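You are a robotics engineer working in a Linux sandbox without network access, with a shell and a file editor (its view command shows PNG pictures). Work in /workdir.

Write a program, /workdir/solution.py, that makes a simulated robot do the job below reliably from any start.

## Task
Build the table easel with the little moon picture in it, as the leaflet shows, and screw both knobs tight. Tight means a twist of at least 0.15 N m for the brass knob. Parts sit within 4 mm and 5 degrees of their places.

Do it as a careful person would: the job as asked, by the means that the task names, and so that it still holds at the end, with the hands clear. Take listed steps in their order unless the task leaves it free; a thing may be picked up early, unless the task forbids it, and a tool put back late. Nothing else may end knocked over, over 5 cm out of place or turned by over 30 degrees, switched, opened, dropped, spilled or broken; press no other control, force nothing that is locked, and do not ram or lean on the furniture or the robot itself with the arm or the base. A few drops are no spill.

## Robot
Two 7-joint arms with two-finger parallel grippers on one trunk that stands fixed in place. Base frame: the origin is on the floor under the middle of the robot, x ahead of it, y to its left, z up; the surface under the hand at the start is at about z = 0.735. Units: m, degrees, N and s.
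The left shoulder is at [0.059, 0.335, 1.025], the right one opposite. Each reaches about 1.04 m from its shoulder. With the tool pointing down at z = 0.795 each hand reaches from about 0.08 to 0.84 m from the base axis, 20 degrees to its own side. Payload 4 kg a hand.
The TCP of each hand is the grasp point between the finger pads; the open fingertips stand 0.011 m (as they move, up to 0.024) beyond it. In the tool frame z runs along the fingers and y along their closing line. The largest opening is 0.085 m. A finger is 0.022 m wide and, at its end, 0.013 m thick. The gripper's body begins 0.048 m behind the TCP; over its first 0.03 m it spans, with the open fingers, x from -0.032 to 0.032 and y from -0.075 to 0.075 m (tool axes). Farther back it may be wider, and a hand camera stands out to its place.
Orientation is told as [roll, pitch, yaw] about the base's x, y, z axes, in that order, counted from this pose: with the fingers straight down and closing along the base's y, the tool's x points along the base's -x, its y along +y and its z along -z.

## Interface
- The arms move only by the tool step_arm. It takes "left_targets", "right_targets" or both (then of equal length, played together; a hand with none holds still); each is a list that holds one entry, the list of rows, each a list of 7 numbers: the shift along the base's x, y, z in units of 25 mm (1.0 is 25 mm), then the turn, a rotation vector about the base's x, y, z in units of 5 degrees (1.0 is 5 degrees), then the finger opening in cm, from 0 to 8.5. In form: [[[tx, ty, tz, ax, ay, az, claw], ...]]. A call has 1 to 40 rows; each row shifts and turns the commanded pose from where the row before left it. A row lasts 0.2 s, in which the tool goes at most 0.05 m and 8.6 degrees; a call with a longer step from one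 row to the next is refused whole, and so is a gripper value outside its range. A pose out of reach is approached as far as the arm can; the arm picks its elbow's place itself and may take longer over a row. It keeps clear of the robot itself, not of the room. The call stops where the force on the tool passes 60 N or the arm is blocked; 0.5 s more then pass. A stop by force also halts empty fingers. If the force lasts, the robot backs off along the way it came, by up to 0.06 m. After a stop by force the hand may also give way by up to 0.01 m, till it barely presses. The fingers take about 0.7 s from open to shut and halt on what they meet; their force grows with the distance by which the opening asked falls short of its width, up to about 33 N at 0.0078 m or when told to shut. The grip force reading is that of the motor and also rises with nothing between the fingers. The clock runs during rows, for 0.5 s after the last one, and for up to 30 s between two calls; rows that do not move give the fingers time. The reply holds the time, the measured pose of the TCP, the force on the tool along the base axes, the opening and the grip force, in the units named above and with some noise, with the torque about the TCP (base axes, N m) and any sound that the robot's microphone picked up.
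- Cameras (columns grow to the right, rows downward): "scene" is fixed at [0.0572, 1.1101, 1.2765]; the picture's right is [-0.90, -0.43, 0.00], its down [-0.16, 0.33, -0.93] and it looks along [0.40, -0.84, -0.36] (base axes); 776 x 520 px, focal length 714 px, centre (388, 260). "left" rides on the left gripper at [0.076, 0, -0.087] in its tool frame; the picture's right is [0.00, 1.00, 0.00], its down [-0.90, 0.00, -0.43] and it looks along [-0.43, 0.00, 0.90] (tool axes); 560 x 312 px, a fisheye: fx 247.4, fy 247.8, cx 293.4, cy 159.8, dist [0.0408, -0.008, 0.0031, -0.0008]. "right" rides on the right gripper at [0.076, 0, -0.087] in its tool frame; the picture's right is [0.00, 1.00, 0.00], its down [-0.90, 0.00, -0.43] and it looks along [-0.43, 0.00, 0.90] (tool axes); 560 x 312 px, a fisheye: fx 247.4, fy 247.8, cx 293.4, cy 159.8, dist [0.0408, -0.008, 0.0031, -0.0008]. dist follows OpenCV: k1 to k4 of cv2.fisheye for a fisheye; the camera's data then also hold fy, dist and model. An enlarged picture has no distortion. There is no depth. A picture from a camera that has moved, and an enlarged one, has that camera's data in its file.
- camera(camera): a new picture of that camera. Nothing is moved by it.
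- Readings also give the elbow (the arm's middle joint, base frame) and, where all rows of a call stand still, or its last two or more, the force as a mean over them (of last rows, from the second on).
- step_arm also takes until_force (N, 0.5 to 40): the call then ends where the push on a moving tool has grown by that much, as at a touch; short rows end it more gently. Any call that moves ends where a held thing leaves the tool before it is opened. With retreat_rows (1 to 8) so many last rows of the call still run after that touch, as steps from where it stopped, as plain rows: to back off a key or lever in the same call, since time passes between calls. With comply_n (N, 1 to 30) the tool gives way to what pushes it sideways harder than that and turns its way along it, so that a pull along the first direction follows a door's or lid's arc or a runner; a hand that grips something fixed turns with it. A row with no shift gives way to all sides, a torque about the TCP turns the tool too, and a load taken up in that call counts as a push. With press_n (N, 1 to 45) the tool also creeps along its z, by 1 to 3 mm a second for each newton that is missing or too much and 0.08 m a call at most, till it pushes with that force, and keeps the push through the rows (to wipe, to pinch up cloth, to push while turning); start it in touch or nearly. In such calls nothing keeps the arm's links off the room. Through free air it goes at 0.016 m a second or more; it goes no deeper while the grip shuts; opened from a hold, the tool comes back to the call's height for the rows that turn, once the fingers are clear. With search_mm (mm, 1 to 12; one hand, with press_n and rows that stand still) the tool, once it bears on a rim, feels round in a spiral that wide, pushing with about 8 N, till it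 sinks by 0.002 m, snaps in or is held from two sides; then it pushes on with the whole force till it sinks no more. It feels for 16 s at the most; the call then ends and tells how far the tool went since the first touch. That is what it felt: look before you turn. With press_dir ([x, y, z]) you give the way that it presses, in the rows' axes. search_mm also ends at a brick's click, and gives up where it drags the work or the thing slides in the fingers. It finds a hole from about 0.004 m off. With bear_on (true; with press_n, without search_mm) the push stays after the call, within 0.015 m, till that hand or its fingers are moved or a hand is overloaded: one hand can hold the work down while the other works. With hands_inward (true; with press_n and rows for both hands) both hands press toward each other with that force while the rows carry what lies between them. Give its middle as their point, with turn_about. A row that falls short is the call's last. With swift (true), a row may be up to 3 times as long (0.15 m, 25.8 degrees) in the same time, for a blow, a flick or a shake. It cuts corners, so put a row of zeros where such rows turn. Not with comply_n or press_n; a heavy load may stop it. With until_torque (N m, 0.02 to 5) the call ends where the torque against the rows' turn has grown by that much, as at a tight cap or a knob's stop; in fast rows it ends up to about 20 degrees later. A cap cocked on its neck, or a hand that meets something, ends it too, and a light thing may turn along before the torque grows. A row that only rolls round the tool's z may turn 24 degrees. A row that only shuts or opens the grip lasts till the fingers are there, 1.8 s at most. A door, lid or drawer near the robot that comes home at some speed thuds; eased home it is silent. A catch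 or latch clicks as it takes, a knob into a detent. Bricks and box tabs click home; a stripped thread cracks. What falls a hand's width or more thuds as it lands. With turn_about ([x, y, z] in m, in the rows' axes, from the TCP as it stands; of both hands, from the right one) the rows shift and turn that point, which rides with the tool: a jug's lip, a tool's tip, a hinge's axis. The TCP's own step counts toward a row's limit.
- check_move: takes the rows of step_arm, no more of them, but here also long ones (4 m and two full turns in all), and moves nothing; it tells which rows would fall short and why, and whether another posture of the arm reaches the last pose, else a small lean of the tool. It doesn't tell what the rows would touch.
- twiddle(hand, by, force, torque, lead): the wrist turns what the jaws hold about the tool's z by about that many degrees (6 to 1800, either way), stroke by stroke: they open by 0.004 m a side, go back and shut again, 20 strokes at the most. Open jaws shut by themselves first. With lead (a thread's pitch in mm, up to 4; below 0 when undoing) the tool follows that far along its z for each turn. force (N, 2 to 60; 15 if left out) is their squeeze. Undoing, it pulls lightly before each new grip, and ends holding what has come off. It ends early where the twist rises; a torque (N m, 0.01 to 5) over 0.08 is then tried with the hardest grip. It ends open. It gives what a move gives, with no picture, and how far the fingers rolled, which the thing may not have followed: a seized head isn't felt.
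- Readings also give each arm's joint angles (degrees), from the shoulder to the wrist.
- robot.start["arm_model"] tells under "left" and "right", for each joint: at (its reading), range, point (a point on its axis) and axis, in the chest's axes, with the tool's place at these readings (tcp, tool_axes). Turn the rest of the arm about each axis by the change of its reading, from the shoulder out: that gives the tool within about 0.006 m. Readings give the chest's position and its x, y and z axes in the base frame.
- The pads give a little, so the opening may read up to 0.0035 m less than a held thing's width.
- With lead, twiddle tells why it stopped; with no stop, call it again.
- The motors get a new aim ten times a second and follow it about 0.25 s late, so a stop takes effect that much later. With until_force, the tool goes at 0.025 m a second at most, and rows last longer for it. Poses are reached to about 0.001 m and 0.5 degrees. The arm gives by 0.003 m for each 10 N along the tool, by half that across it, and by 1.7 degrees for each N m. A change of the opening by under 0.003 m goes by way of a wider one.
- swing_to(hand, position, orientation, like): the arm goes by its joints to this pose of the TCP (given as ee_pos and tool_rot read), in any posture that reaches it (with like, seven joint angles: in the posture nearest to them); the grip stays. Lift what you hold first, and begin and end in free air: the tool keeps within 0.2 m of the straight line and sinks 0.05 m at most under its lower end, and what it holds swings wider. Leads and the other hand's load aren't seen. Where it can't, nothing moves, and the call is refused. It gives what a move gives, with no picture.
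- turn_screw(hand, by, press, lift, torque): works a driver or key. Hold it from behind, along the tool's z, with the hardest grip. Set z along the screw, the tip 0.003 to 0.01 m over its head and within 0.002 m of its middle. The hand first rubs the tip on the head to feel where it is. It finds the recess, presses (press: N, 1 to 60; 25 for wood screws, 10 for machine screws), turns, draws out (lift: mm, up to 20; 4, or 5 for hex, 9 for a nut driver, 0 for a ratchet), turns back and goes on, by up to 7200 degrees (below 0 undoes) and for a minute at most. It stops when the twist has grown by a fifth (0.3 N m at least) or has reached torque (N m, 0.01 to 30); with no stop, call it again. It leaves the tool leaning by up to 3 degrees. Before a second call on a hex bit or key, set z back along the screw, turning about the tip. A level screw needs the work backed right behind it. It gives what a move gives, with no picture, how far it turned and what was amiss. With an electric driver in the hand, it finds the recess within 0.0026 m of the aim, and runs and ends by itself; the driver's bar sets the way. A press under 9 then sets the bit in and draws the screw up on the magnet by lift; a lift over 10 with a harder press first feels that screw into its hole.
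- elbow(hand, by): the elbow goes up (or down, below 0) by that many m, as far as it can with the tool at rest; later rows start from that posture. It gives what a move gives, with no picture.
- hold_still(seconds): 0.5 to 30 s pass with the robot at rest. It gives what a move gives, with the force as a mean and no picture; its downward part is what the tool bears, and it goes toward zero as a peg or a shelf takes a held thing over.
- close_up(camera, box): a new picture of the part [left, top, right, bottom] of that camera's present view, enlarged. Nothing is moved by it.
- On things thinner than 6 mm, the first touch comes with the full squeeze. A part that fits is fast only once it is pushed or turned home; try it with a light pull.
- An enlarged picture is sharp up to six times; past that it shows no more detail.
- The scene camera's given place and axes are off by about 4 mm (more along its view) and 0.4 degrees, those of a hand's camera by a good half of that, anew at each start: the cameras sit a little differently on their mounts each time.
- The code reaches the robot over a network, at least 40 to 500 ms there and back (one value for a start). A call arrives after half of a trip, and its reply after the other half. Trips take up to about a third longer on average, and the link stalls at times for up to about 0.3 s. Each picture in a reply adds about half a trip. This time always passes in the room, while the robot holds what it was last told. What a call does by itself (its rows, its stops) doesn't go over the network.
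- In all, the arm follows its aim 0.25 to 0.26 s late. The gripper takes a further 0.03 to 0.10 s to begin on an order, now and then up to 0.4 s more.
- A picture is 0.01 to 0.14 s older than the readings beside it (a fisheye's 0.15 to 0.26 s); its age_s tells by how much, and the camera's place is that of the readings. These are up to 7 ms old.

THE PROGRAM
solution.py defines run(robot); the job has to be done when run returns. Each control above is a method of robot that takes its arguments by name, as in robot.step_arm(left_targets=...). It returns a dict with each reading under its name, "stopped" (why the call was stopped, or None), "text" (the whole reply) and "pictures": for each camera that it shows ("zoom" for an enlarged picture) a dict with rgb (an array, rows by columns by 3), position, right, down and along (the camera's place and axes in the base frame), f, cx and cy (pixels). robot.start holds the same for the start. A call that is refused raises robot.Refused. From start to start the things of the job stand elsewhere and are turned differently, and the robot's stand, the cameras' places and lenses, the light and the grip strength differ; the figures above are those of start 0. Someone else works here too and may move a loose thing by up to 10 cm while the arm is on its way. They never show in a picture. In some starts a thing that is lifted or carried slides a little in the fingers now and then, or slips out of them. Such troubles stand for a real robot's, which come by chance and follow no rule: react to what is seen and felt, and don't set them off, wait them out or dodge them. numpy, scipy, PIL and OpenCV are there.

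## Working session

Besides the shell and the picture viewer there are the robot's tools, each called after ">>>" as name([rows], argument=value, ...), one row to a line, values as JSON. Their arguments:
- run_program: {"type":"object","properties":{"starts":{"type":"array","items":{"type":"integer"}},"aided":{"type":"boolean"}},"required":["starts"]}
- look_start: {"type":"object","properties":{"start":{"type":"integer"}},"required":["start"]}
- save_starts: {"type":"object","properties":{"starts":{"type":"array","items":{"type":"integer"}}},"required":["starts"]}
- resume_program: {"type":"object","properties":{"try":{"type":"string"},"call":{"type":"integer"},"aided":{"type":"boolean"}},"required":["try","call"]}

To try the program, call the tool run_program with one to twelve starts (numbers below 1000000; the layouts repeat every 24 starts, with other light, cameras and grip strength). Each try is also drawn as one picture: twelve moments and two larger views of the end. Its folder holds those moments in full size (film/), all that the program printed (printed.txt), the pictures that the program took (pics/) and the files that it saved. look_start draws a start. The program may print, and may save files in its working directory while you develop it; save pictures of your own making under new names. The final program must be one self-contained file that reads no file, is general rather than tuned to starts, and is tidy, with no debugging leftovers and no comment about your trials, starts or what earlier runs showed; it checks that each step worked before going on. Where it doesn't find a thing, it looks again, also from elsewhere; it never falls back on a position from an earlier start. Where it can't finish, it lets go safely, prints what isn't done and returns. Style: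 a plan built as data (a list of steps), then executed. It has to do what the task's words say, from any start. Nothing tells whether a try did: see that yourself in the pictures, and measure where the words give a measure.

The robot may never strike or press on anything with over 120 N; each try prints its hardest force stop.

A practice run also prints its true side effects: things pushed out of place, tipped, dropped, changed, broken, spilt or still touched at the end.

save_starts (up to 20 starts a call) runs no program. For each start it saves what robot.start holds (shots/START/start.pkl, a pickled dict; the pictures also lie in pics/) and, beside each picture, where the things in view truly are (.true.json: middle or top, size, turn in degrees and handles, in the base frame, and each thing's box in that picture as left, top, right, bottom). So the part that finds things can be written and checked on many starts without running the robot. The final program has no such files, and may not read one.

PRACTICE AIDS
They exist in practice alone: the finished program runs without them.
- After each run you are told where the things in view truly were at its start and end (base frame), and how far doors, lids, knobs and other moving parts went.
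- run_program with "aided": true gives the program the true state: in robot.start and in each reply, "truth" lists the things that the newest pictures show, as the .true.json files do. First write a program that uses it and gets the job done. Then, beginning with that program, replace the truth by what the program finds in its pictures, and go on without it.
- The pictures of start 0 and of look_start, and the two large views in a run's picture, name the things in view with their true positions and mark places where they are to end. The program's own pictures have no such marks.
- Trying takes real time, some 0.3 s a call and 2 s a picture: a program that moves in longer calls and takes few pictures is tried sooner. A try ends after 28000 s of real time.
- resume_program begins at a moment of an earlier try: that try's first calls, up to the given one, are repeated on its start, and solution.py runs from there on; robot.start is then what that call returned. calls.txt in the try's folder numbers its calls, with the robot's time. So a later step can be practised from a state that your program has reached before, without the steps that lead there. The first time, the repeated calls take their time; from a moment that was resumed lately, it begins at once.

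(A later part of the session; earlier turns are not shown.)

```bash
cd /workdir; cat src/70_mounting.py src/80_plan.py
```

```text
# ---------------------------------------------------------------- mounting

Fitting = namedtuple('Fitting', 'shape places settling turns way entry rise')
SAG = shift(z=-SOCKET_DEPTH / 2) @ spin(X, -0.65) @ shift(z=SOCKET_DEPTH / 2)
SHOULDER = MAST_LENGTH - SOCKET_DEPTH
THREAD = 0.005
LAST_SLIDE = 0.045
PROBES = ((0, 1.6), (0, -1.6), (1.6, 0.6), (-1.6, 0.6), (0, 3.2), (0, -3.2))
FITTINGS = {fitting.shape: fitting for fitting in (
    Fitting(MAST, [shift(x, 0, -SOCKET_DEPTH) for x in MAST_X], SAG, (0, 90, 180, 270),
            [(0, 0, 0.075), (0, 0, 0.048)], SOCKET_DEPTH, 0.04),
    Fitting(LEDGE, [shift(0, 0.0008, LAST_SLIDE)], shift(z=-LAST_SLIDE), [0],
            [(0, 0, 0.175 - LAST_SLIDE), (0, 0, 0.157 - LAST_SLIDE)], SHOULDER - LAST_SLIDE, 0.04),
    Fitting(PICTURE, [SAG @ shift(0, -0.015, PLATE)], shift(y=0.0005), [0],
            [(0, -0.03, 0.04), (0, -0.005, 0.02)], 0.006, 0.045),
    Fitting(BAR, [SAG @ shift(z=SHOULDER - 0.006)], shift(y=0.0008), [0],
            [(0, 0, 0.06), (0, 0, 0.038)], STUD_LENGTH, 0.04),
    Fitting(KNOB, [SAG @ shift(x, 0, SHOULDER + PLATE) for x in MAST_X], shift(z=THREAD), ALL_ROUND,
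            [(0, 0, 0.045), (0, 0, 0.022)], STUD_LENGTH - PLATE, 0.04),
)}


def targets(fitting, base_pose, place):
    return [base_pose @ SEAT @ place @ spin(Z, turn) for turn in fitting.turns]


def workable(work, spare):
    """Whether, with the base where it is, each part can be brought to its place with so much reach to spare."""
    base_pose = work.one(BASE).pose
    built = BASE.boxes.at(base_pose)

    def can_put(arm, fitting, place):
        standing = work.room + built + (work.one(PICTURE).boxes() if fitting.shape in (MAST, LEDGE) else Boxes())
        puts = ((grip, placing(target, grip, fitting.way)) for grip in MOUNTING_GRIPS[fitting.shape]
                for target in targets(fitting, base_pose, place))
        return any(min(map(arm.slack, poses)) > spare and room_to_open(arm, grip, poses, standing)
                   for grip, poses in puts)

    for fitting in FITTINGS.values():
        spots = [part.middle for part in work.all(fitting.shape)]
        arms = [arm for arm in work.arms if all(arm.slack(frame(spot) @ DOWN) > 0.02 for spot in spots)]
        arms = arms or [work.arm_at(np.mean(spots, axis=0)[1])]
        for place in far_first(fitting.places, base_pose, arms[0]):
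            if not any(can_put(arm, fitting, place) for arm in arms):
                return False
            built += fitting.shape.boxes.at(base_pose @ SEAT @ fitting.settling @ place)
    return True


def far_first(places, base_pose, arm):
    return sorted(places, key=lambda place: -distance(base_pose @ place, frame(arm.shoulder)))


def choose_mounting(work, part):
    """A move that takes a loose part to a free place on the easel, or None."""
    base, fitting = work.one(BASE), FITTINGS[part.shape]
    ways_to_hold = holds(work, part, MOUNTING_GRIPS[part.shape], fitting.rise)
    return first(choose_move(work, part, ways_to_hold, targets(fitting, base.pose, place), fitting.way, place)
                 for place in far_first(free_places(work, part.shape), base.pose, work.arm_at(part.middle[1])))


def choose_staging(work, part):
    """A move that rights a part, or sets it, or the holder with it, where it can be mounted from; or None."""
    def suits():
        handy = work.arm_at(part.middle[1]).slack(frame(part.middle + 0.08 * Z) @ DOWN) > 0.015
        return handy and choose_mounting(work, part)

    if part.shape.laid(part.pose)[0]:
        return choose_righting(work, part)
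    return choose_shift(work, part.carrier or part, suits)


def see_easel(work, views, spread):
    return work.refit(work.one(BASE), views, spread, windows=COARSE if spread is ON_TABLE else MEDIUM)


def sits(work, part, in_base, views):
    """Whether the views show a part at this pose on the easel."""
    base = work.one(BASE)
    work.refit(base, views, (4, 4, 0.05, 0.02, 0.02, 3), windows=COARSE[1:])
    target, tilt = base.pose @ in_base, 0.02 if part.shape is KNOB else 2
    play = 5 if part.shape is PICTURE else 0
    guesses = [target @ shift(x * MM) for x in sorted({0, play, -play}, key=abs)] + [part.pose]
    middle = target @ frame(part.shape.middle)
    pose = best_fit(part.shape, guesses, views, work.screens(part), 1.0, spread=(2 + play, 2, 3, tilt, tilt, tilt),
                    pivot=middle, windows=MEDIUM)
    return (pose is not None and part.shape.near(pose, target, 3.5 * MM, 4)
            and not (play and abs(apply(inverse(middle) @ pose, part.shape.middle)[0]) > 2.5 * MM))


class Insertion:
    """A held part on its way into its place, with the other hand's camera watching."""

    def __init__(self, work, move):
        self.work, self.fitting, self.move = work, FITTINGS[move.part.shape], move
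        self.arm, self.part, self.watcher, self.base = move.arm, move.part, work.other(move.arm), work.one(BASE)
        self.in_base = inverse(self.base.pose) @ move.target
        self.settled = SEAT @ self.fitting.settling @ inverse(SEAT) @ self.in_base

    def tool_at(self, *offset):
        """The tool's pose that holds the part at an offset from its place."""
        return self.base.pose @ self.in_base @ shift(*offset) @ inverse(self.part.local)

    @property
    def height(self):
        """How high the part is over its place."""
        return (inverse(self.base.pose @ self.in_base) @ self.part.pose)[2, 3]

    def tool_over(self, height):
        """The tool's pose after a straight move along the way in, till the part is so high over its place."""
        up = self.move.target[:3, 2]
        return shift(*up * (height - self.height + (self.arm.pose - self.arm.aim)[:3, 3] @ up)) @ self.arm.aim

    def watch(self, merit=None):
        """A picture of the part and the easel; with a merit, from a new place that is good by it."""
        subjects = [self.part, self.base]
        if merit:
            put = self.base.pose @ self.in_base @ self.move.grip.pose
            swept = Boxes.join(hand_boxes(OPEN).at(pose) for pose in (put, put @ STAND_OFF))
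            self.work.aim(self.watcher, subjects, 0.33, (35, 50, 65), merit, keep_off=swept, aside=0.12)
        return self.work.picture(self.watcher, subjects)

    def watch_across(self, view):
        return self.watch(lambda sight: -1.5 * abs(sight @ view.pose[:3, 2]))

    def line_up(self):
        """Bring the part just over its place, measuring the easel and how the part sits in the fingers."""
        work, arm, part = self.work, self.arm, self.part
        watched = self.watch(lambda sight: 0.5 * abs(sight @ arm.pose[:3, 1]))
        self.measure([work.picture(arm, [part]), watched], ON_TABLE)
        work.settle(arm, self.tool_at(*self.fitting.way[0]))
        work.settle(arm, self.tool_at(*self.fitting.way[1]))
        views = [work.picture(arm, [part]), self.watch()]
        self.measure(views + [self.watch_across(views[-1])], NUDGED)
        work.settle(arm, self.tool_at(0, 0, self.fitting.way[1][2]))

    def measure(self, views, spread):
        """Fit the easel and the held part; where one is not plain to see, look from elsewhere."""
        for again in (True, True, False):
            self.base.lost = not see_easel(self.work, views, spread)
            if not self.base.lost and self.measure_grip(views):
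                return
            if again:
                views = [views[0], *views[2:], self.watch_across(views[-1])]
        self.part.lost = not self.base.lost
        raise Trouble(f'the {(self.base if self.base.lost else self.part).shape.name} is not plain to see')

    def measure_grip(self, views):
        """Fit the held part; it is to be gripped anew if it has slid so far that it cannot go in like that."""
        work, arm, part, grip = self.work, self.arm, self.part, self.move.grip
        before, seen = part.local, find_in_hand(work, arm, views)
        if not part.shape.near(part.local, inverse(grip.pose), 3.5 * MM, 7):
            poses = placing(self.base.pose @ self.in_base, grip._replace(pose=inverse(part.local)), self.fitting.way)
            if part.shape is KNOB or not room_to_open(arm, grip, poses, work.obstacles(arm)):
                raise Trouble(f'the {part.shape.name} has slid in the fingers')
        if part.shape is PICTURE:
            part.local = part.local @ shift(overhang(part.pose, views[0]))
            seen = work.refit(part, views, IN_HAND, arm.pose, windows=FINE[1:])
        if part.shape is KNOB:
            part.local = before
            work.refit(part, views, SQUARE_IN_HAND, arm.pose, windows=FINE)
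        return seen or part.shape is KNOB

    def press(self, path, force, **options):
        self.work.drive(self.arm, path, press_n=force, press_dir=(-self.move.target[:3, 2]).tolist(), **options)

    def rock(self, sunk):
        """Move the part round in small rings under a light push, for as long as that makes it sink."""
        for radius in (1.2, 1.8, 1.2, 1.8):
            height, axes = self.height, frame(axes=self.move.target[:3, :3])
            ring = [apply(axes @ spin(Z, angle), radius * MM * X) for angle in range(0, 361, 45)]
            self.press([shift(*offset) @ self.arm.aim for offset in ring] + [self.arm.aim], 3)
            if not sunk < self.height < height - MM:
                break

    def ease_in(self):
        """Feel round for the way in where the part has caught on a rim; True if it then sank.

        Only a mast is held firmly enough for the robot's own search; the others are set down anew a little aside.
        """
        work, arm, caught, sunk = self.work, self.arm, self.arm.aim, max(self.height - 0.012, 0.003)
        if self.part.shape is MAST:
            self.press([arm.aim], 10, rest=2, search_mm=3)
            if self.height < sunk:
                work.drive(arm, glide(arm.aim, frame(arm.aim[:3, 3], caught[:3, :3]), angle=1.5))
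            return self.height < sunk
        self.rock(sunk)
        for x, y in PROBES:
            if self.height > sunk:
                up, aside = (self.move.target[:3, :3] @ offset * MM for offset in ((0, 0, 2.5), (x, y, 2.5)))
                work.drive(arm, glide(arm.aim, shift(*up) @ caught) + [shift(*aside) @ caught], rest=2)
                work.feel(arm, self.tool_over(max(self.height - 0.008, 0.002)), 2.5, 0.0006)
                self.rock(sunk)
        return self.height < sunk

    def push_home(self):
        """Slide the part down to its place; True once it is there."""
        entry = self.fitting.entry
        stages = (entry + 0.003, 4, 0.005), (max(entry - 0.006, 0.002), 2.5, 0.0006), (0.002, 6, 0.004), (0.002, 6, 0.004)
        for height, force, pace in stages:
            if self.height > height + 2 * MM and self.work.feel(self.arm, self.tool_over(height), force, pace) > MM:
                if not self.ease_in():
                    return False
        if self.height < 5 * MM and self.part.shape is not LEDGE:
            self.press([self.arm.aim], 10, rest=7)
        return abs(self.height) < 5 * MM

    def start_thread(self):
        """Set the knob on its stud and give it a first turn; True if it went on."""
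        work, arm, entry = self.work, self.arm, self.fitting.entry
        work.park(self.watcher)
        roll(work, arm, -STROKE - arm.wrist, until_torque=0.3)
        above = apply(self.base.pose @ self.in_base, (entry + 0.003) * Z)
        work.settle(arm, shift(*above - self.part.pose[:3, 3]) @ arm.pose)
        if work.feel(arm, self.tool_over(0), 3, pace=0.0007) > entry - 0.002:
            work.drive(arm, [arm.aim], rest=2, press_n=8, search_mm=3)
        if self.height > entry - MM:
            return False
        work.drive(arm, [arm.aim @ shift(z=0.8 * MM)])
        roll(work, arm, STROKE - arm.wrist, until_torque=0.1)
        return True

    def carry_out(self):
        work, arm, part = self.work, self.arm, self.part
        work.go(arm, self.tool_at(*self.fitting.way[0]))
        for _ in range(3):
            self.line_up()
            if self.start_thread() if part.shape is KNOB else self.push_home():
                break
            work.settle(arm, self.tool_over(self.fitting.way[1][2]))
            work.settle(arm, self.tool_at(*self.fitting.way[0]))
        else:
            raise Trouble(f'the {part.shape.name} does not go in')
        release(work, arm, self.move.grip, self.base)
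        if not confirm(work, arm, part, self.settled, [self.watch()] if part.shape is not KNOB else []):
            part.put(part.pose, None)
            part.lost = True
            raise Trouble(f'the {part.shape.name} does not sit in its place')
        part.place = self.move.place


def confirm(work, arm, part, in_base, views):
    """Whether a part that the hand has just let go of sits on the easel, seen from several places if need be."""
    base = work.one(BASE)
    for leans in (None, (45, 60), (25,)):
        if leans:
            work.aim(arm, [part, base], 0.3, leans, lambda sight: -abs(sight @ views[-1].pose[:3, 2]))
        views = views + [work.picture(arm, [part, base])]
        if sits(work, part, in_base, views):
            part.local = in_base
            return True
    return False


# ---------------------------------------------------------------- the knobs

STROKE = 145
STEADYING = 7
TIGHT, TIGHT_ENOUGH = 0.23, 0.185
TURNED_ALONG = [spin(Z, -angle) for angle in range(0, 48, 4)]


def roll(work, arm, angle, pace=10, **options):
    """Turn the hand about its own axis; returns why it was stopped, if it was."""
    angles = np.linspace(0, angle, 2 + int(abs(angle) / pace))[1:]
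    return work.drive(arm, [arm.aim @ spin(Z, a) for a in angles], rest=0, **options)


def regrip(work, arm, seated, wrist):
    """Let go of the knob, turn the last joint back to an angle and grip again, well above the bar."""
    work.drive(arm, [arm.pose], rest=0)
    work.set_claw(arm, 0.036)
    if arm.has_sunk(arm.joints):
        work.order(arm, 'elbow', arm.aim, hand=arm.name, by=0.4)
    work.settle(arm, arm.pose @ shift(z=(inverse(arm.pose) @ seated)[2, 3] - 0.004))
    if arm.wrist > wrist + 20:
        roll(work, arm, wrist - arm.wrist, until_torque=0.3)
    work.set_claw(arm, 0.0)
    if arm.width < 0.02:
        raise Trouble('the knob is not between the fingers')


def tighten(work, arm, seated):
    """Turn a knob on in small steps, reading the twist after each; True once it is tight.

    The hand presses on the knob meanwhile, so that the easel does not turn along.
    """
    for _ in range(4):
        regrip(work, arm, seated, 0)
        work.drive(arm, [arm.aim], rest=5, press_n=STEADYING)
        twists, firm_steps = [0.0] * 4, 0
        while (inverse(arm.pose) @ seated)[2, 3] > 0 and arm.wrist < 120 and firm_steps < 5:
            roll(work, arm, 8 if np.mean(twists[-2:]) < 0.08 else 3, press_n=STEADYING)
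            twists.append(-arm.torque @ arm.pose[:3, 2])
            firm_steps += np.mean(twists[-4:]) > TIGHT_ENOUGH
            if np.mean(twists[-3:]) > TIGHT:
                return True
        if firm_steps:
            return True
        if len(twists) > 10 and np.mean(twists[-4:]) < 0.07:
            break
    return False


def run_down(work, arm, seated):
    """Turn a knob down its thread, more slowly toward its end, and then tight."""
    for stroke in range(1, 19):
        regrip(work, arm, seated, -STROKE)
        if roll(work, arm, STROKE - arm.wrist, 10 if stroke < 7 else 5, until_torque=0.08) or stroke % 9 == 0:
            if tighten(work, arm, seated):
                return
    raise Trouble('the knob does not come tight')


# ---------------------------------------------------------------- the steps

def attempt(action, *arguments):
    try:
        action(*arguments)
    except Exception as trouble:
        print(f'  {trouble}')


def next_move(work, subject, choose):
    """The move that `choose` finds, or else one that clears the way for it; if need be, in less easy postures."""
    for bounds, elbows_low in ((EASY_JOINTS, False), (WIDE_JOINTS, False), (WIDE_JOINTS, True)):
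        for arm in work.arms:
            arm.bounds = bounds
            if elbows_low:
                work.lower_elbow(arm)
        move = choose() or choose_clearing(work, subject, choose)
        if move:
            return move
    raise Trouble(f'there is no way to move the {subject.shape.name}')


def place_base(work):
    """Turn and shift the base to where the arms can build on it."""
    review(work)
    base = work.one(BASE)
    yaw = heading(base.pose[:3, 0])
    turns = [wrap(90 - yaw), 0, wrap(-90 - yaw)]
    carry(work, next_move(work, base, lambda: choose_shift(work, base, lambda: workable(work, 0.015), turns)))


def mount(work, shape):
    """Put one loose part of a kind in its place, or make a move that prepares for it."""
    def loose():
        return sorted((part for part in work.all(shape) if part.place is None), key=lambda part: part.middle[0])

    def choose():
        return first(way(work, part) for way in (choose_mounting, choose_staging) for part in loose())

    count = len(loose())
    review(work)
    if len(loose()) < count:
        return
    move = next_move(work, loose()[0], choose)
    if move.place is None:
        carry(work, move)
    else:
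        pick_up(work, move)
        Insertion(work, move).carry_out()


def screw_tight(work):
    """Take hold of a knob that sits loosely on its stud, and screw it tight."""
    review(work)
    base, knob = work.one(BASE), next(part for part in work.all(KNOB) if part.place is not None and not part.tight)
    ways_to_hold = holds(work, knob, MOUNTING_GRIPS[KNOB], 0.0)
    if not ways_to_hold:
        raise Trouble('the knob is out of reach')
    arm, grip = ways_to_hold[0].arm, ways_to_hold[0].grip
    work.aim(arm, [knob, base], 0.3, (30, 45), like=knob.pose @ grip.pose)
    if not see_easel(work, [work.picture(arm, [base])], ON_TABLE):
        base.lost = True
        raise Trouble('the easel is no longer where it was')
    work.go(arm, knob.pose @ grip.pose @ STAND_OFF)
    see_easel(work, [work.picture(arm, [base])], NUDGED)
    work.set_claw(arm, 0.045)
    in_base = SEAT @ knob.place
    try:
        work.settle(arm, knob.pose @ grip.pose @ shift(z=-0.03))
        if work.feel(arm, knob.pose @ grip.pose, 6) > 3 * MM:
            raise Trouble('the fingers do not get round the knob')
        run_down(work, arm, base.pose @ in_base @ grip.pose)
    finally:
        open_and_leave(work, arm, 0.045)
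    work.refit(base, [work.picture(arm, [base])], pivot=frame(knob.middle), nudges=TURNED_ALONG, windows=MEDIUM)
    if not confirm(work, arm, knob, in_base, []):
        raise Trouble('the knob does not sit down on the bar')
    knob.tight = True


def return_holder(work):
    review(work)
    holder = work.one(HOLDER)
    sites = [shift(-nearer) @ work.holder_home for nearer in (0, 0.012, 0.024)]
    carry(work, next_move(work, holder, lambda: first(choose_carry(work, holder, site) for site in sites)))


def lower_and_let_go(work, arm):
    """Lower the held part till it rests on something, and open the fingers."""
    work.feel(arm, shift(z=TABLE_Z - arm.pose[2, 3]) @ arm.pose, 3)
    release(work, arm, work.held(arm).origin[2])


def clear_hands(work):
    """Put down whatever is held and park both hands."""
    for arm in work.arms:
        for way_down in (put_back, lower_and_let_go):
            if work.held(arm):
                attempt(way_down, work, arm)
        if arm.park is not None:
            attempt(work.park, arm)


# ---------------------------------------------------------------- the plan

def in_place(shape, count):
    return lambda work: sum(part.place is not None for part in work.all(shape)) >= count


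def knobs_tight(count):
    return lambda work: sum(part.tight for part in work.parts) >= count


def parts_are_found(work):
    return len(work.parts) > len(KIT)


def base_is_set(work):
    return parts_are_found(work) and (work.mounted(work.one(BASE)) or workable(work, 0.008))


def holder_is_home(work):
    home = work.holder_home
    return home is None or all(holder.carrier is None and distance(holder.pose, home) < 0.035
                               and angle_between(holder.pose, home) < 18 for holder in work.all(HOLDER))


Step = namedtuple('Step', 'words action arguments done')
MOST_TRIES = 12
PLAN = [
    Step('find the table', find_table, (), lambda work: len(work.leaflet.poses) > 0),
    Step('find the parts', find_parts, (), parts_are_found),
    Step('set the base within reach', place_base, (), base_is_set),
    Step('put in the first mast', mount, (MAST,), in_place(MAST, 1)),
    Step('put in the second mast', mount, (MAST,), in_place(MAST, 2)),
    Step('slide the ledge down the masts', mount, (LEDGE,), in_place(LEDGE, 1)),
    Step('stand the picture on the ledge', mount, (PICTURE,), in_place(PICTURE, 1)),
    Step('put the top bar on the studs', mount, (BAR,), in_place(BAR, 1)),
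    Step('put the first knob on its stud', mount, (KNOB,), in_place(KNOB, 1)),
    Step('screw the first knob tight', screw_tight, (), knobs_tight(1)),
    Step('put the second knob on its stud', mount, (KNOB,), in_place(KNOB, 2)),
    Step('screw the second knob tight', screw_tight, (), knobs_tight(2)),
    Step('put the picture holder back', return_holder, (), holder_is_home),
]


def run(robot):
    """Work at the first step of the plan that is not done, till all are or one has been tried too often."""
    work, tries = Workplace(robot), Counter()
    while (step := first(step for step in PLAN if not step.done(work))) and tries[step.words] < MOST_TRIES:
        print(step.words)
        tries[step.words] += 1
        attempt(step.action, work, *step.arguments)
    clear_hands(work)
    if step:
        print('not done:', '; '.join(later.words for later in PLAN[PLAN.index(step):]
                                     if later is step or not later.done(work)))
```

```bash
cd /workdir; cat src/30_arms.py src/40_workplace.py
```

```text
# ---------------------------------------------------------------- arms

DOWN = frame(axes=np.diag([-1.0, 1.0, -1.0]))
HAND_CAMERA = frame((0.076, 0, -0.087), np.array([Y, unit(np.array([-0.9026, 0, -0.4306])),
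                                                  unit(np.array([-0.4306, 0, 0.9026]))]).T)
SIGHT_LINE = 11.5
OPEN = 0.085
WRIST_BACK = 0.31
UPPER_ARM, FOREARM = 0.421, 0.314
ARM_REACH = 0.727
MOST_DROOP, LEAST_DROOP = 28, 15
GIVE = np.array([0.15, 0.15, 0.3]) * MM
EASY_JOINTS = np.array([(-100, 100), (-35, 90), (-100, 100), (4, 136), (-145, 145), (18, 114), (-168, 168)])
WIDE_JOINTS = np.array([(-120, 120), (-50, 105), (-120, 120), (4, 141), (-160, 160), (9, 115), (-171, 171)])
EASY_POSTURE = np.array([0.0, 5.0, 5.0, 100.0, -10.0, 55.0, 10.0])
HAND_BODY = Boxes.spans((-31, 31, -42, 42, -100, -47), (-20, 20, -74, 74, -96, -31),
                        (-37, 37, -37, 37, -240, -100), (-44, 44, -44, 44, -355, -240),
                        (-53, -28, -15, 15, -121, -82), (30, 78, -48, 48, -169, -139))
CAMERA_BODY = Boxes.spans((62, 101, -15, 15, -116, -81), (30, 70, -8, 8, -126, -100))


def fingertip(width):
    """How far the fingertips stand beyond the TCP at this opening."""
    return np.interp(width, (0, 0.014, 0.028, 0.043, 0.06, 0.075, 0.085),
                     (0.024, 0.0239, 0.0231, 0.0215, 0.0185, 0.0145, 0.011))


def finger_boxes(width):
    half, tip = width / 2 / MM, fingertip(width) / MM
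    return Boxes.join(Boxes.spans((-11, 11, side * half, side * (half + 13), tip - 39, tip),
                                  (-14, 14, side * (half + 1), side * (half + 31), tip - 54, tip - 39),
                                  (-19, 19, side * min(half, 20), side * (half + 14), -60, tip - 50))
                      for side in (-1, 1))


def hand_boxes(width):
    return (HAND_BODY + CAMERA_BODY).grown(2 * MM) + finger_boxes(width)


def viewpoint(target, away, azimuth, lean, yaw):
    """The tool's pose at which its camera looks at a point, leaning from straight down toward an azimuth."""
    sight = spin(Z, azimuth) @ spin(Y, -lean) @ spin(Z, yaw - azimuth)
    axes = (sight @ spin(Y, SIGHT_LINE) @ DOWN)[:3, :3]
    return frame(target + away * sight[:3, 2] - axes @ HAND_CAMERA[:3, 3], axes)


def swing_twist(pose):
    """Split a tool's orientation into its lean from straight down and its turn about itself."""
    axis = cross(-Z, pose[:3, 2])
    swing = unit(axis) * np.arctan2(np.linalg.norm(axis), -pose[2, 2])
    return swing, heading(-rodrigues(-swing) @ pose[:3, 0])


def glide(start, end, long_way=False, step=0.04, angle=8.0):
    """The poses, one row apart, of a straight move; the hand may turn the long way round."""
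    (swing0, twist0), (swing1, twist1) = swing_twist(start), swing_twist(end)
    twist = wrap(twist1 - twist0)
    if long_way:
        twist -= np.copysign(360.0, twist)

    def pose_at(t):
        axes = rodrigues(swing0 + t * (swing1 - swing0)) @ (spin(Z, twist0 + t * twist) @ DOWN)[:3, :3]
        return frame(start[:3, 3] + t * (end[:3, 3] - start[:3, 3]), axes)

    rate = max(angle_between(pose_at(t), pose_at(t + 0.02)) for t in (0.0, 0.49, 0.98)) / 0.02
    count = int(np.ceil(max(distance(start, end) / step, rate / angle, 1)))
    return [pose_at(k / count) for k in range(1, count + 1)]


class Arm:
    """One arm: its readings, and a model that tells how it will follow a path."""

    def __init__(self, name, start):
        self.name = name
        self.side = 1 if name == 'left' else -1
        model = start['arm_model'][name]
        chest = frame(start['chest position'], np.array(start['chest axes']).T)
        self.zero = np.array(model['at'])
        self.limits = np.array(model['range']) + (2, -2)
        self.points = apply(chest, model['point'])
        self.axes = unit(np.array(model['axis']) @ chest[:3, :3].T)
        self.tool = chest @ frame(model['tcp'], Rotation.from_matrix(np.array(model['tool_axes']).T).as_matrix())
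        self.screws = np.zeros((7, 4, 4))
        self.screws[:, :3, :3] = cross(np.eye(3), self.axes[:, None])
        self.screws[:, :3, 3] = cross(self.points, self.axes)
        self.shoulder = self.points[1]
        self.claw, self.mount, self.park = OPEN, np.zeros(6), None
        self.posture, self.stance, self.bounds = EASY_POSTURE, 0.0, EASY_JOINTS
        self.read(start)
        self.aim, self.samples = self.pose, 1

    def read(self, reply):
        axes = Rotation.from_euler('xyz', reply[f'{self.name}_tool_rot'], degrees=True).as_matrix()
        self.pose = frame(reply[f'{self.name}_ee_pos'], axes) @ DOWN
        self.joints = np.array(reply[f'{self.name}_joint angles'], float)
        self.width = reply[f'{self.name}_gripper_width']
        self.force = np.array(reply[f'{self.name}_ft_force'], float)
        self.torque = np.array(reply[f'{self.name}_wrist_torque'], float)

    @property
    def wrist(self):
        """The angle of the last joint, counted about the tool's z."""
        return self.joints[6] * np.sign(self.axes[6] @ self.tool[:3, 2])

    def arrived(self, aim):
        """Keep track of the commanded pose, around which the tool comes to rest a little at random."""
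        load = self.force @ self.pose[:3, :3] * (np.linalg.norm(self.force) > 2.5)
        unloaded = self.pose @ shift(*-GIVE * load)
        if aim is None or distance(aim, unloaded) > 3 * MM or angle_between(aim, unloaded) > 1.5:
            self.aim, self.samples = unloaded, 1
        else:
            self.samples = min(self.samples + 1, 4)
            turn = rotation_vector(unloaded @ inverse(aim)) * (angle_between(aim, self.aim) > 0.01)
            self.aim = frame(aim[:3, 3] + (unloaded - aim)[:3, 3] / self.samples,
                             rodrigues(turn / self.samples) @ aim[:3, :3])

    def forward(self, joints):
        """The tool's pose, and each joint's axis and place."""
        angles = np.radians(joints - self.zero)[:, None, None]
        turns = np.eye(4) + np.sin(angles) * self.screws + (1 - np.cos(angles)) * (self.screws @ self.screws)
        chain = np.array(list(itertools.accumulate(turns, np.matmul)))
        axes, points = ((chain[:, :3, :3] @ part[..., None])[..., 0] for part in (self.axes, self.points))
        return chain[-1] @ self.tool, axes, points + chain[:, :3, 3]

    def step(self, joints, goal, spare=0.0):
        """The least change of the joints that takes the tool to a pose nearby, plus a swing of the elbow."""
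        for share in (0.5, 1.0, 1.0):
            pose, axes, points = self.forward(joints)
            error = np.r_[goal[:3, 3] - pose[:3, 3], cv2.Rodrigues(goal[:3, :3] @ pose[:3, :3].T)[0].ravel()]
            jacobian = np.hstack([cross(axes, pose[:3, 3] - points), axes]).T
            joints = joints + spare + np.degrees(np.linalg.solve(jacobian @ jacobian.T + 1e-4 * np.eye(6),
                                                                 error * share) @ jacobian)
            spare = 0.0
        return joints

    def droop(self, joints):
        """How far the elbow is turned from its highest place about the line from shoulder to wrist."""
        points = self.forward(joints)[2]
        along, elbow = unit(points[5] - self.shoulder), points[3] - self.shoulder
        level = unit(cross(along, Z))
        return heading((elbow @ cross(level, along), elbow @ level))

    def has_sunk(self, joints):
        """Whether the elbow is to be raised; it is not while the arm works in a stance with a low elbow."""
        return not self.stance and abs(self.droop(joints)) > MOST_DROOP

    def lifted(self, joints):
        """The joint angles after the elbow has been raised with the tool at rest."""
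        goal = self.forward(joints)[0]
        for _ in range(20):
            _, axes, points = self.forward(joints)
            spare = 8 * np.linalg.svd(np.hstack([cross(axes, goal[:3, 3] - points), axes]).T)[2][-1]
            joints = self.step(joints, goal, min(spare, -spare, key=lambda way: abs(self.droop(joints + way))))
            if abs(self.droop(joints)) < LEAST_DROOP:
                break
        return joints

    def follow(self, joints, path, limits):
        """The joint angles along a path, or None where the arm would not get through it within the limits."""
        track = []
        for goal in path:
            before, joints = joints, self.step(joints, goal)
            if self.slack(goal) < 0 or np.abs(joints - before).max() > 35:
                return None
            if self.has_sunk(joints):
                joints = self.lifted(joints)
            if ((joints < np.minimum(limits[:, 0], before)) | (joints > np.maximum(limits[:, 1], before))).any():
                return None
            track.append(joints)
        return track

    def bends(self, pose):
        """The sizes of the last four joint angles at a pose within reach, in the arm's present stance."""
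        tool = pose[:3, 2]
        reach = pose[:3, 3] - WRIST_BACK * tool - self.shoulder
        length = np.linalg.norm(reach)
        level = rodrigues(np.radians(self.stance) * reach / length) @ unit(cross(Z, reach))
        at_elbow = np.arccos(np.clip((length ** 2 - UPPER_ARM ** 2 - FOREARM ** 2) / (2 * UPPER_ARM * FOREARM), -1, 1))
        at_wrist = np.arctan2(UPPER_ARM * np.sin(at_elbow), FOREARM + UPPER_ARM * np.cos(at_elbow))
        forearm = rodrigues(level * at_wrist) @ reach / length
        hinge = unit(cross(forearm, tool))
        return np.abs([np.degrees(at_elbow), heading((hinge @ level, -tool @ level)),
                       np.degrees(np.arccos(np.clip(forearm @ tool, -1, 1))),
                       heading((-hinge @ pose[:3, 1], -hinge @ pose[:3, 0]))])

    def strain(self, pose):
        """A cost for poses near the ends of the joints' ranges or of the reach; infinite beyond them."""
        slack = self.slack(pose)
        if slack < 0.004:
            return np.inf
        bends = self.bends(pose)
        spare = np.minimum(bends - self.bounds[3:, 0], self.bounds[3:, 1] - bends)
        if spare.min() < 2:
            return np.inf
        return 0.004 / (slack + 0.01) + (1.5 / (spare[1:] + 3)).sum() + 0.15 * (1 + pose[2, 2])

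    def slack(self, pose):
        """How much farther from the shoulder the wrist could go than it is at this pose."""
        return ARM_REACH - np.linalg.norm(pose[:3, 3] - WRIST_BACK * pose[:3, 2] - self.shoulder)

    def within_reach(self, pose):
        """The pose, drawn toward the shoulder if it is out of reach."""
        inward = unit((self.shoulder - pose[:3, 3] + WRIST_BACK * pose[:3, 2]) * (1, 1, 0))
        return shift(*inward * 1.5 * max(0.0, 0.01 - self.slack(pose))) @ pose

    def link_boxes(self, joints):
        points = self.forward(joints)[2]
        poses, halves = [], []
        for a, b in ((points[1], points[3]), (points[3], points[5])):
            along = unit(b - a)
            across = unit(cross(along, Z + 0.01 * X))
            poses.append(frame((a + b) / 2, np.array([across, cross(along, across), along]).T))
            halves.append((0.046, 0.046, np.linalg.norm(b - a) / 2 + 0.04))
        return Boxes(poses, halves)

    def boxes(self):
        return hand_boxes(self.width).at(self.pose) + self.link_boxes(self.joints)

    def rows(self, path):
        """The rows of step_arm that lead from the commanded pose along a path."""
        rows = []
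        for before, after in zip([self.aim, *path], path):
            move = (after[:3, 3] - before[:3, 3]) / 0.025
            turn = np.degrees(rotation_vector(after @ inverse(before))) / 5
            rows.append([float(v) for v in (*move, *turn, self.claw * 100)])
        return rows


# ---------------------------------------------------------------- the workplace

WIDE = [143, 0, 443, 200]
MARGIN = 0.012


class Part:
    """A part of the job. Its pose is kept relative to what carries it: a hand, a part, or nothing."""

    def __init__(self, shape, pose, carrier=None):
        self.shape, self.place, self.origin, self.lost, self.tight = shape, None, None, False, False
        self.put(pose, carrier)

    def put(self, pose, carrier):
        self.carrier, self.local = carrier, inverse(carrier.pose) @ pose if carrier else pose

    @property
    def pose(self):
        return self.carrier.pose @ self.local if self.carrier else self.local

    @pose.setter
    def pose(self, pose):
        self.put(pose, self.carrier)

    @property
    def middle(self):
        return apply(self.pose, self.shape.middle)

    def boxes(self):
        return self.shape.boxes.at(self.pose)

    @contextmanager
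    def supposed_at(self, pose):
        """Plan as if the part were at another pose."""
        real, self.pose = self.pose, pose
        try:
            yield
        finally:
            self.pose = real

    def rides(self, thing):
        return thing in (self, self.carrier) or (isinstance(self.carrier, Part) and self.carrier.rides(thing))


class Workplace:
    """The robot, and what it knows of the table and the parts."""

    def __init__(self, robot):
        self.robot = robot
        self.arms = [Arm(name, robot.start) for name in ('left', 'right')]
        self.parts, self.views, self.gripped, self.holder_home = [], [], {}, None
        self.edge, self.leaflet, self.room = None, Boxes(), Boxes.spans((130, 1000, -900, 900, 0, 900))

    # What is where.

    def all(self, shape):
        return [part for part in self.parts if part.shape is shape]

    def one(self, shape):
        return self.all(shape)[0]

    def loose(self):
        """The parts that lie about on the table and could be set aside."""
        return [part for part in self.parts if part.carrier is None and part.shape not in (BASE, PICTURE)]

    @contextmanager
    def without(self, parts):
        """Plan as if these parts were not there."""
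        everything = self.parts
        self.parts = [part for part in everything if not any(map(part.rides, parts))]
        try:
            yield
        finally:
            self.parts = everything

    def held(self, arm):
        return next((part for part in self.parts if part.carrier is arm), None)

    def arm_at(self, y):
        return self.arms[0 if y >= 0 else 1]

    def other(self, arm):
        return self.arms[arm is self.arms[0]]

    def solids(self, *without):
        """The boxes of the parts, but for the given things and all that they carry."""
        return Boxes.join(part.boxes() for part in self.parts if not any(map(part.rides, without)))

    def load(self, thing):
        """The boxes of all the parts that move with a hand or a part, in its own frame."""
        return Boxes.join(part.boxes() for part in self.parts if part.rides(thing)).at(inverse(thing.pose))

    def obstacles(self, arm, *without):
        return self.room + self.other(arm).boxes() + self.solids(arm, *without)

    def mounted(self, part):
        return [other for other in self.parts if other.carrier is part and other.place is not None]

    def whole(self, part):
        """A part as it shows: with all that is mounted on it, or as thin as the fingers squeeze it."""
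        if part.shape is PICTURE and part.carrier in self.arms:
            return picture_shape(part.carrier.width / MM, moon_radii=())
        riders = [(other.shape, other.local) for other in self.mounted(part)]
        return part.shape.carrying(riders) if riders else part.shape

    def screens(self, part):
        """What may hide a part from a camera."""
        return Boxes.join(other.shape.inner.at(other.pose) for other in self.parts
                          if other not in (part, *self.mounted(part)) and not other.lost) + self.leaflet

    @property
    def area(self):
        return (self.edge - 0.01, self.edge + 0.44), (-0.66, 0.66)

    # Moving.

    def order(self, mover, control, aim=None, **arguments):
        """Call a control that moves an arm, take in the readings and notice what has left the fingers."""
        try:
            reply = getattr(self.robot, control)(**arguments)
        except self.robot.Refused as refusal:
            raise Trouble(f'the robot refused: {refusal}') from refusal
        for arm in self.arms:
            arm.read(reply)
        mover.arrived(None if reply['stopped'] else aim)
        for arm, width in list(self.gripped.items()):
            if arm.width < max(width - 3.5 * MM, width / 2) or 'left the tool' in (reply['stopped'] or ''):
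                part = self.let_go(arm)
                part.pose, part.lost = part.origin[0], True
                self.set_claw(arm, min(OPEN, width + 0.008))
                raise Trouble(f'the {part.shape.name} slipped out of the fingers')
        return reply

    def let_go(self, arm, carrier=None):
        part = self.held(arm)
        part.put(part.pose, carrier)
        self.gripped.pop(arm, None)
        return part

    def drive(self, arm, path, rest=1, **options):
        """Follow a path; returns why the arm was stopped, if it was."""
        path = path + path[-1:] * rest
        for leg in (path[k:k + 40] for k in range(0, len(path), 40)):
            aim = None if {'press_n', 'comply_n'} & set(options) else leg[-1]
            reply = self.order(arm, 'step_arm', aim, **{f'{arm.name}_targets': [arm.rows(leg)]}, **options)
            if reply['stopped']:
                return reply['stopped']
        return None

    def set_claw(self, arm, opening):
        if abs(opening - arm.claw) > 3 * MM:
            arm.claw = opening
            self.drive(arm, [arm.aim], rest=0)

    def settle(self, arm, goal, pace=0.015):
        """Go straight to a pose nearby, and again if the tool has come to rest too far from it."""
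        for _ in range(4):
            if self.drive(arm, glide(arm.aim, goal, step=pace, angle=4)):
                raise Trouble(f'the {arm.name} arm was stopped')
            if distance(arm.pose, goal) < 1.2 * MM and angle_between(arm.pose, goal) < 0.45:
                break

    def feel(self, arm, goal, force, pace=0.005, **options):
        """Shift toward a pose, without turning, till the push grows by `force`; returns the way that is left."""
        start, end = arm.aim[:3, 3], goal[:3, 3]
        path = np.linspace(start, end, 2 + int(np.linalg.norm(end - start) / pace))[1:]
        stopped = self.drive(arm, [frame(point, arm.aim[:3, :3]) for point in path], rest=0, until_force=force, **options)
        return (end - arm.pose[:3, 3]) @ unit(end - start) if stopped else 0.0

    def go(self, arm, goal):
        """Go to a pose by a clear way."""
        found = self.way(arm, goal)
        if found is None:
            raise Trouble(f'the {arm.name} arm has no clear way')
        self.travel(arm, found[0])

    def way(self, arm, goal):
        moving, obstacles = hand_boxes(arm.width) + self.load(arm), self.obstacles(arm)
        return route(arm, arm.aim, arm.joints, goal, moving, obstacles) or detour(arm, goal, moving, obstacles)

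    def travel(self, arm, path):
        """Follow a free path, raising the elbow wherever it has sunk."""
        while path:
            track = itertools.accumulate(path, arm.step, initial=arm.joints)
            count = next((k for k, joints in enumerate(track) if k and arm.has_sunk(joints)), None)
            leg, path = path[:count], path[count or len(path):]
            if self.drive(arm, leg) or distance(arm.pose, leg[-1]) > 0.012:
                raise Trouble(f'the {arm.name} arm did not get through')
            if count:
                self.order(arm, 'elbow', arm.aim, hand=arm.name, by=0.4)

    def rise(self, arm, height):
        """Draw a hand straight up to a height, gently, whatever the posture of its arm."""
        if height > arm.pose[2, 3]:
            self.feel(arm, arm.within_reach(shift(z=height - arm.pose[2, 3]) @ arm.pose), 8)
        if arm.pose[2, 3] < height - 0.04:
            raise Trouble(f'the {arm.name} arm cannot get clear')

    def park(self, arm):
        """Bring an empty hand to its place over the table, in the arm's usual posture."""
        def parked():
            return distance(arm.pose, arm.park) < 0.01 and angle_between(arm.pose, arm.park) < 3

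        if not parked():
            found = self.way(arm, arm.park)
            if found:
                self.travel(arm, found[0])
            else:
                self.rise(arm, arm.park[2, 3] + 0.04)
        self.set_claw(arm, OPEN)
        arm.stance, arm.bounds = 0.0, EASY_JOINTS
        if not parked() or np.abs(arm.joints - arm.posture).max() > 30:
            turn = Rotation.from_matrix((arm.park @ DOWN)[:3, :3]).as_euler('xyz', degrees=True)
            self.order(arm, 'swing_to', hand=arm.name, position=arm.park[:3, 3].tolist(), orientation=turn.tolist(),
                       like=EASY_POSTURE.tolist())
            arm.posture = arm.joints

    def lower_elbow(self, arm):
        """Take the other stance, in which the wrist can reach poses that it cannot with the elbow high."""
        self.order(arm, 'elbow', arm.aim, hand=arm.name, by=-0.07)
        arm.stance = arm.droop(arm.joints)

    # Seeing.

    def picture(self, arm, subjects=()):
        """An enlarged picture of these parts, or a wide one."""
        box = WIDE
        if subjects:
            lens = self.robot.start['pictures'][arm.name]
            rays = unit(apply(inverse(arm.pose @ HAND_CAMERA), self.corners(subjects)))
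            pixels = lens['f'] * unit(rays[:, :2]) * np.arccos(rays[:, 2:]) + (lens['cx'], lens['cy'])
            middle = ((pixels.max(0) + pixels.min(0)) / 2).clip((190, 45), (400, 265))
            half = (np.ptp(pixels, axis=0) / 2).clip(45, 150)
            box = np.r_[middle - half, middle + half].clip(0, (560, 312, 560, 312)).astype(int).tolist()
        own, other = (HAND_BODY + finger_boxes(arm.width)).at(arm.pose), self.other(arm)
        blockers = own + (HAND_BODY + CAMERA_BODY + finger_boxes(other.width)).at(other.pose)
        zoom = self.robot.close_up(camera=arm.name, box=box)['pictures']['zoom']
        return View(zoom, arm.mount, blockers + other.link_boxes(other.joints))

    def corners(self, parts):
        return Boxes.join(self.whole(part).boxes.at(part.pose) for part in parts).grown(0.012).corners().reshape(-1, 3)

    def aim(self, arm, subjects, away, leans, merit=lambda sight: 0.0, like=None, keep_off=Boxes(), aside=-0.1):
        """Bring a camera to where it sees the parts well, if there is such a place; `merit` rates a line of sight."""
        corners = self.corners(subjects)
        target, like = (corners.max(0) + corners.min(0)) / 2, arm.pose if like is None else like
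        shapes = [(self.whole(part), part.pose, self.screens(part) + self.other(arm).boxes()) for part in subjects]
        obstacles, options = self.obstacles(arm) + keep_off, []
        for lean, azimuth in itertools.product(leans, range(0, 360, 20)):
            eye = (viewpoint(target, away, azimuth, lean, 0) @ HAND_CAMERA)[:3, 3]
            seen = [1 - screen.hide(apply(pose, shape.outline(apply(inverse(pose), eye))[0]), eye).mean()
                    for shape, pose, screen in shapes]
            worth = seen[0] + np.mean(seen) + merit(unit(target - eye))
            for yaw, more in itertools.product(range(0, 360, 30), (0, 0.07)):
                pose = viewpoint(target, away + more, azimuth, lean, yaw)
                if arm.side * (apply(pose, -WRIST_BACK * Z) - target)[1] > aside:
                    options.append((angle_between(pose, like) / 400 + arm.strain(pose) + 5 * more - worth, pose))
        hand = hand_boxes(OPEN)
        clear = (pose for cost, pose in sorted(options, key=lambda option: option[0])
                 if cost < np.inf and hand.at(pose).gap(obstacles) > 0.025)
        found = first(route(arm, arm.aim, arm.joints, pose, hand, obstacles) for pose in itertools.islice(clear, 60))
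        if found:
            self.set_claw(arm, OPEN)
            self.travel(arm, found[0])

    def refit(self, part, views, spread=ON_TABLE, pivot=None, nudges=(np.eye(4),), windows=COARSE):
        """Correct a part's pose from the views; returns the share of its edges found, 0 if it is not about there."""
        pivot = frame(part.middle) if pivot is None else pivot
        shape, screens, tolerance = self.whole(part), self.screens(part), 1.5 if self.mounted(part) else 0.8
        guesses = [pivot @ nudge @ inverse(pivot) @ part.pose for nudge in nudges]
        pose = best_fit(shape, guesses, views, screens, tolerance, spread=spread, pivot=pivot, windows=windows)
        if pose is None:
            return 0.0
        part.pose = pose
        return support(shape, pose, views, screens, tolerance)[1]


# ---------------------------------------------------------------- planning

def rehearse(arm, joints, path, moving, obstacles, margin, limits=None):
    """The joint angles at the end of a path, or None if the arm would not get through it clear."""
    for pose in path:
        if moving.at(pose).gap(obstacles, 0.02) < (margin if distance(pose, path[0]) < 0.04 else max(margin, -MM)):
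            return None
    track = arm.follow(joints, path, arm.bounds if limits is None else limits)
    if track is None or any(arm.link_boxes(step).gap(obstacles, 0.02) < 0.005 for step in track[::-2]):
        return None
    return track[-1]


def margin_between(start, goal, moving, obstacles):
    """The clearance to keep on the way: the usual one, unless one end of the way has less."""
    return min(MARGIN, *(moving.at(pose).gap(obstacles) - MM for pose in (start, goal)))


def route(arm, start, joints, goal, moving, obstacles):
    """A plain, clear path from one pose to another, with the joint angles at its end, or None."""
    def raised(pose, height):
        return arm.within_reach(shift(z=max(0.0, height - pose[2, 3])) @ pose)

    def upright(pose):
        return arm.within_reach(frame(pose[:3, 3], (spin(Z, swing_twist(pose)[1]) @ DOWN)[:3, :3]))

    if moving.at(goal).gap(obstacles) < 0 or arm.slack(goal) < 0:
        return None
    margin, top = margin_between(start, goal, moving, obstacles), max(start[2, 3], goal[2, 3])
    ways = [[goal]] + [[raised(start, top + more), raised(goal, top + more), goal] for more in (0, 0.022, 0.06, 0.12)]
    for height in (max(top + 0.05, 0.95), 1.1):
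        up, over = raised(start, height), raised(goal, height)
        ways.append([up, upright(up), upright(over), over, goal])
    for long_way, way in itertools.product((False, True), ways):
        path = []
        for a, b in zip([start, *way], way):
            if distance(a, b) > MM or angle_between(a, b) > 0.5 or b is goal:
                path += path[-1:] + glide(a, b, long_way and abs(wrap(swing_twist(a)[1] - swing_twist(b)[1])) > 1)
        end = rehearse(arm, joints, path, moving, obstacles, margin)
        if end is not None:
            return path, end
    return None


def detour(arm, goal, moving, obstacles, tries=500):
    """A clear path by way of random poses, using the joints' whole range; or None."""
    if moving.at(goal).gap(obstacles) < 0 or arm.slack(goal) < 0:
        return None
    dice, margin = np.random.default_rng(0), margin_between(arm.aim, goal, moving, obstacles)
    reached = [([arm.aim], arm.joints)]
    for _ in range(tries):
        path, joints = reached[int(len(reached) * dice.random() ** 2)]
        swing, twist = swing_twist(path[-1])
        axes = rodrigues(swing * dice.random() ** 0.5) @ (spin(Z, twist + dice.normal(0, 50)) @ DOWN)[:3, :3]
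        around = (path[-1] if dice.random() < 0.7 else goal)[:3, 3]
        leg = glide(path[-1], frame(around + dice.normal((0, 0.02 * arm.side, 0.06), 0.06), axes))
        joints = rehearse(arm, joints, leg, moving, obstacles, margin, arm.limits)
        if joints is not None:
            reached.append((path + leg + leg[-1:], joints))
            for long_way in (False, True):
                rest = glide(leg[-1], goal, long_way)
                end = rehearse(arm, joints, rest, moving, obstacles, margin, arm.limits)
                if end is not None:
                    return reached[-1][0][1:] + rest, end
    return None
```

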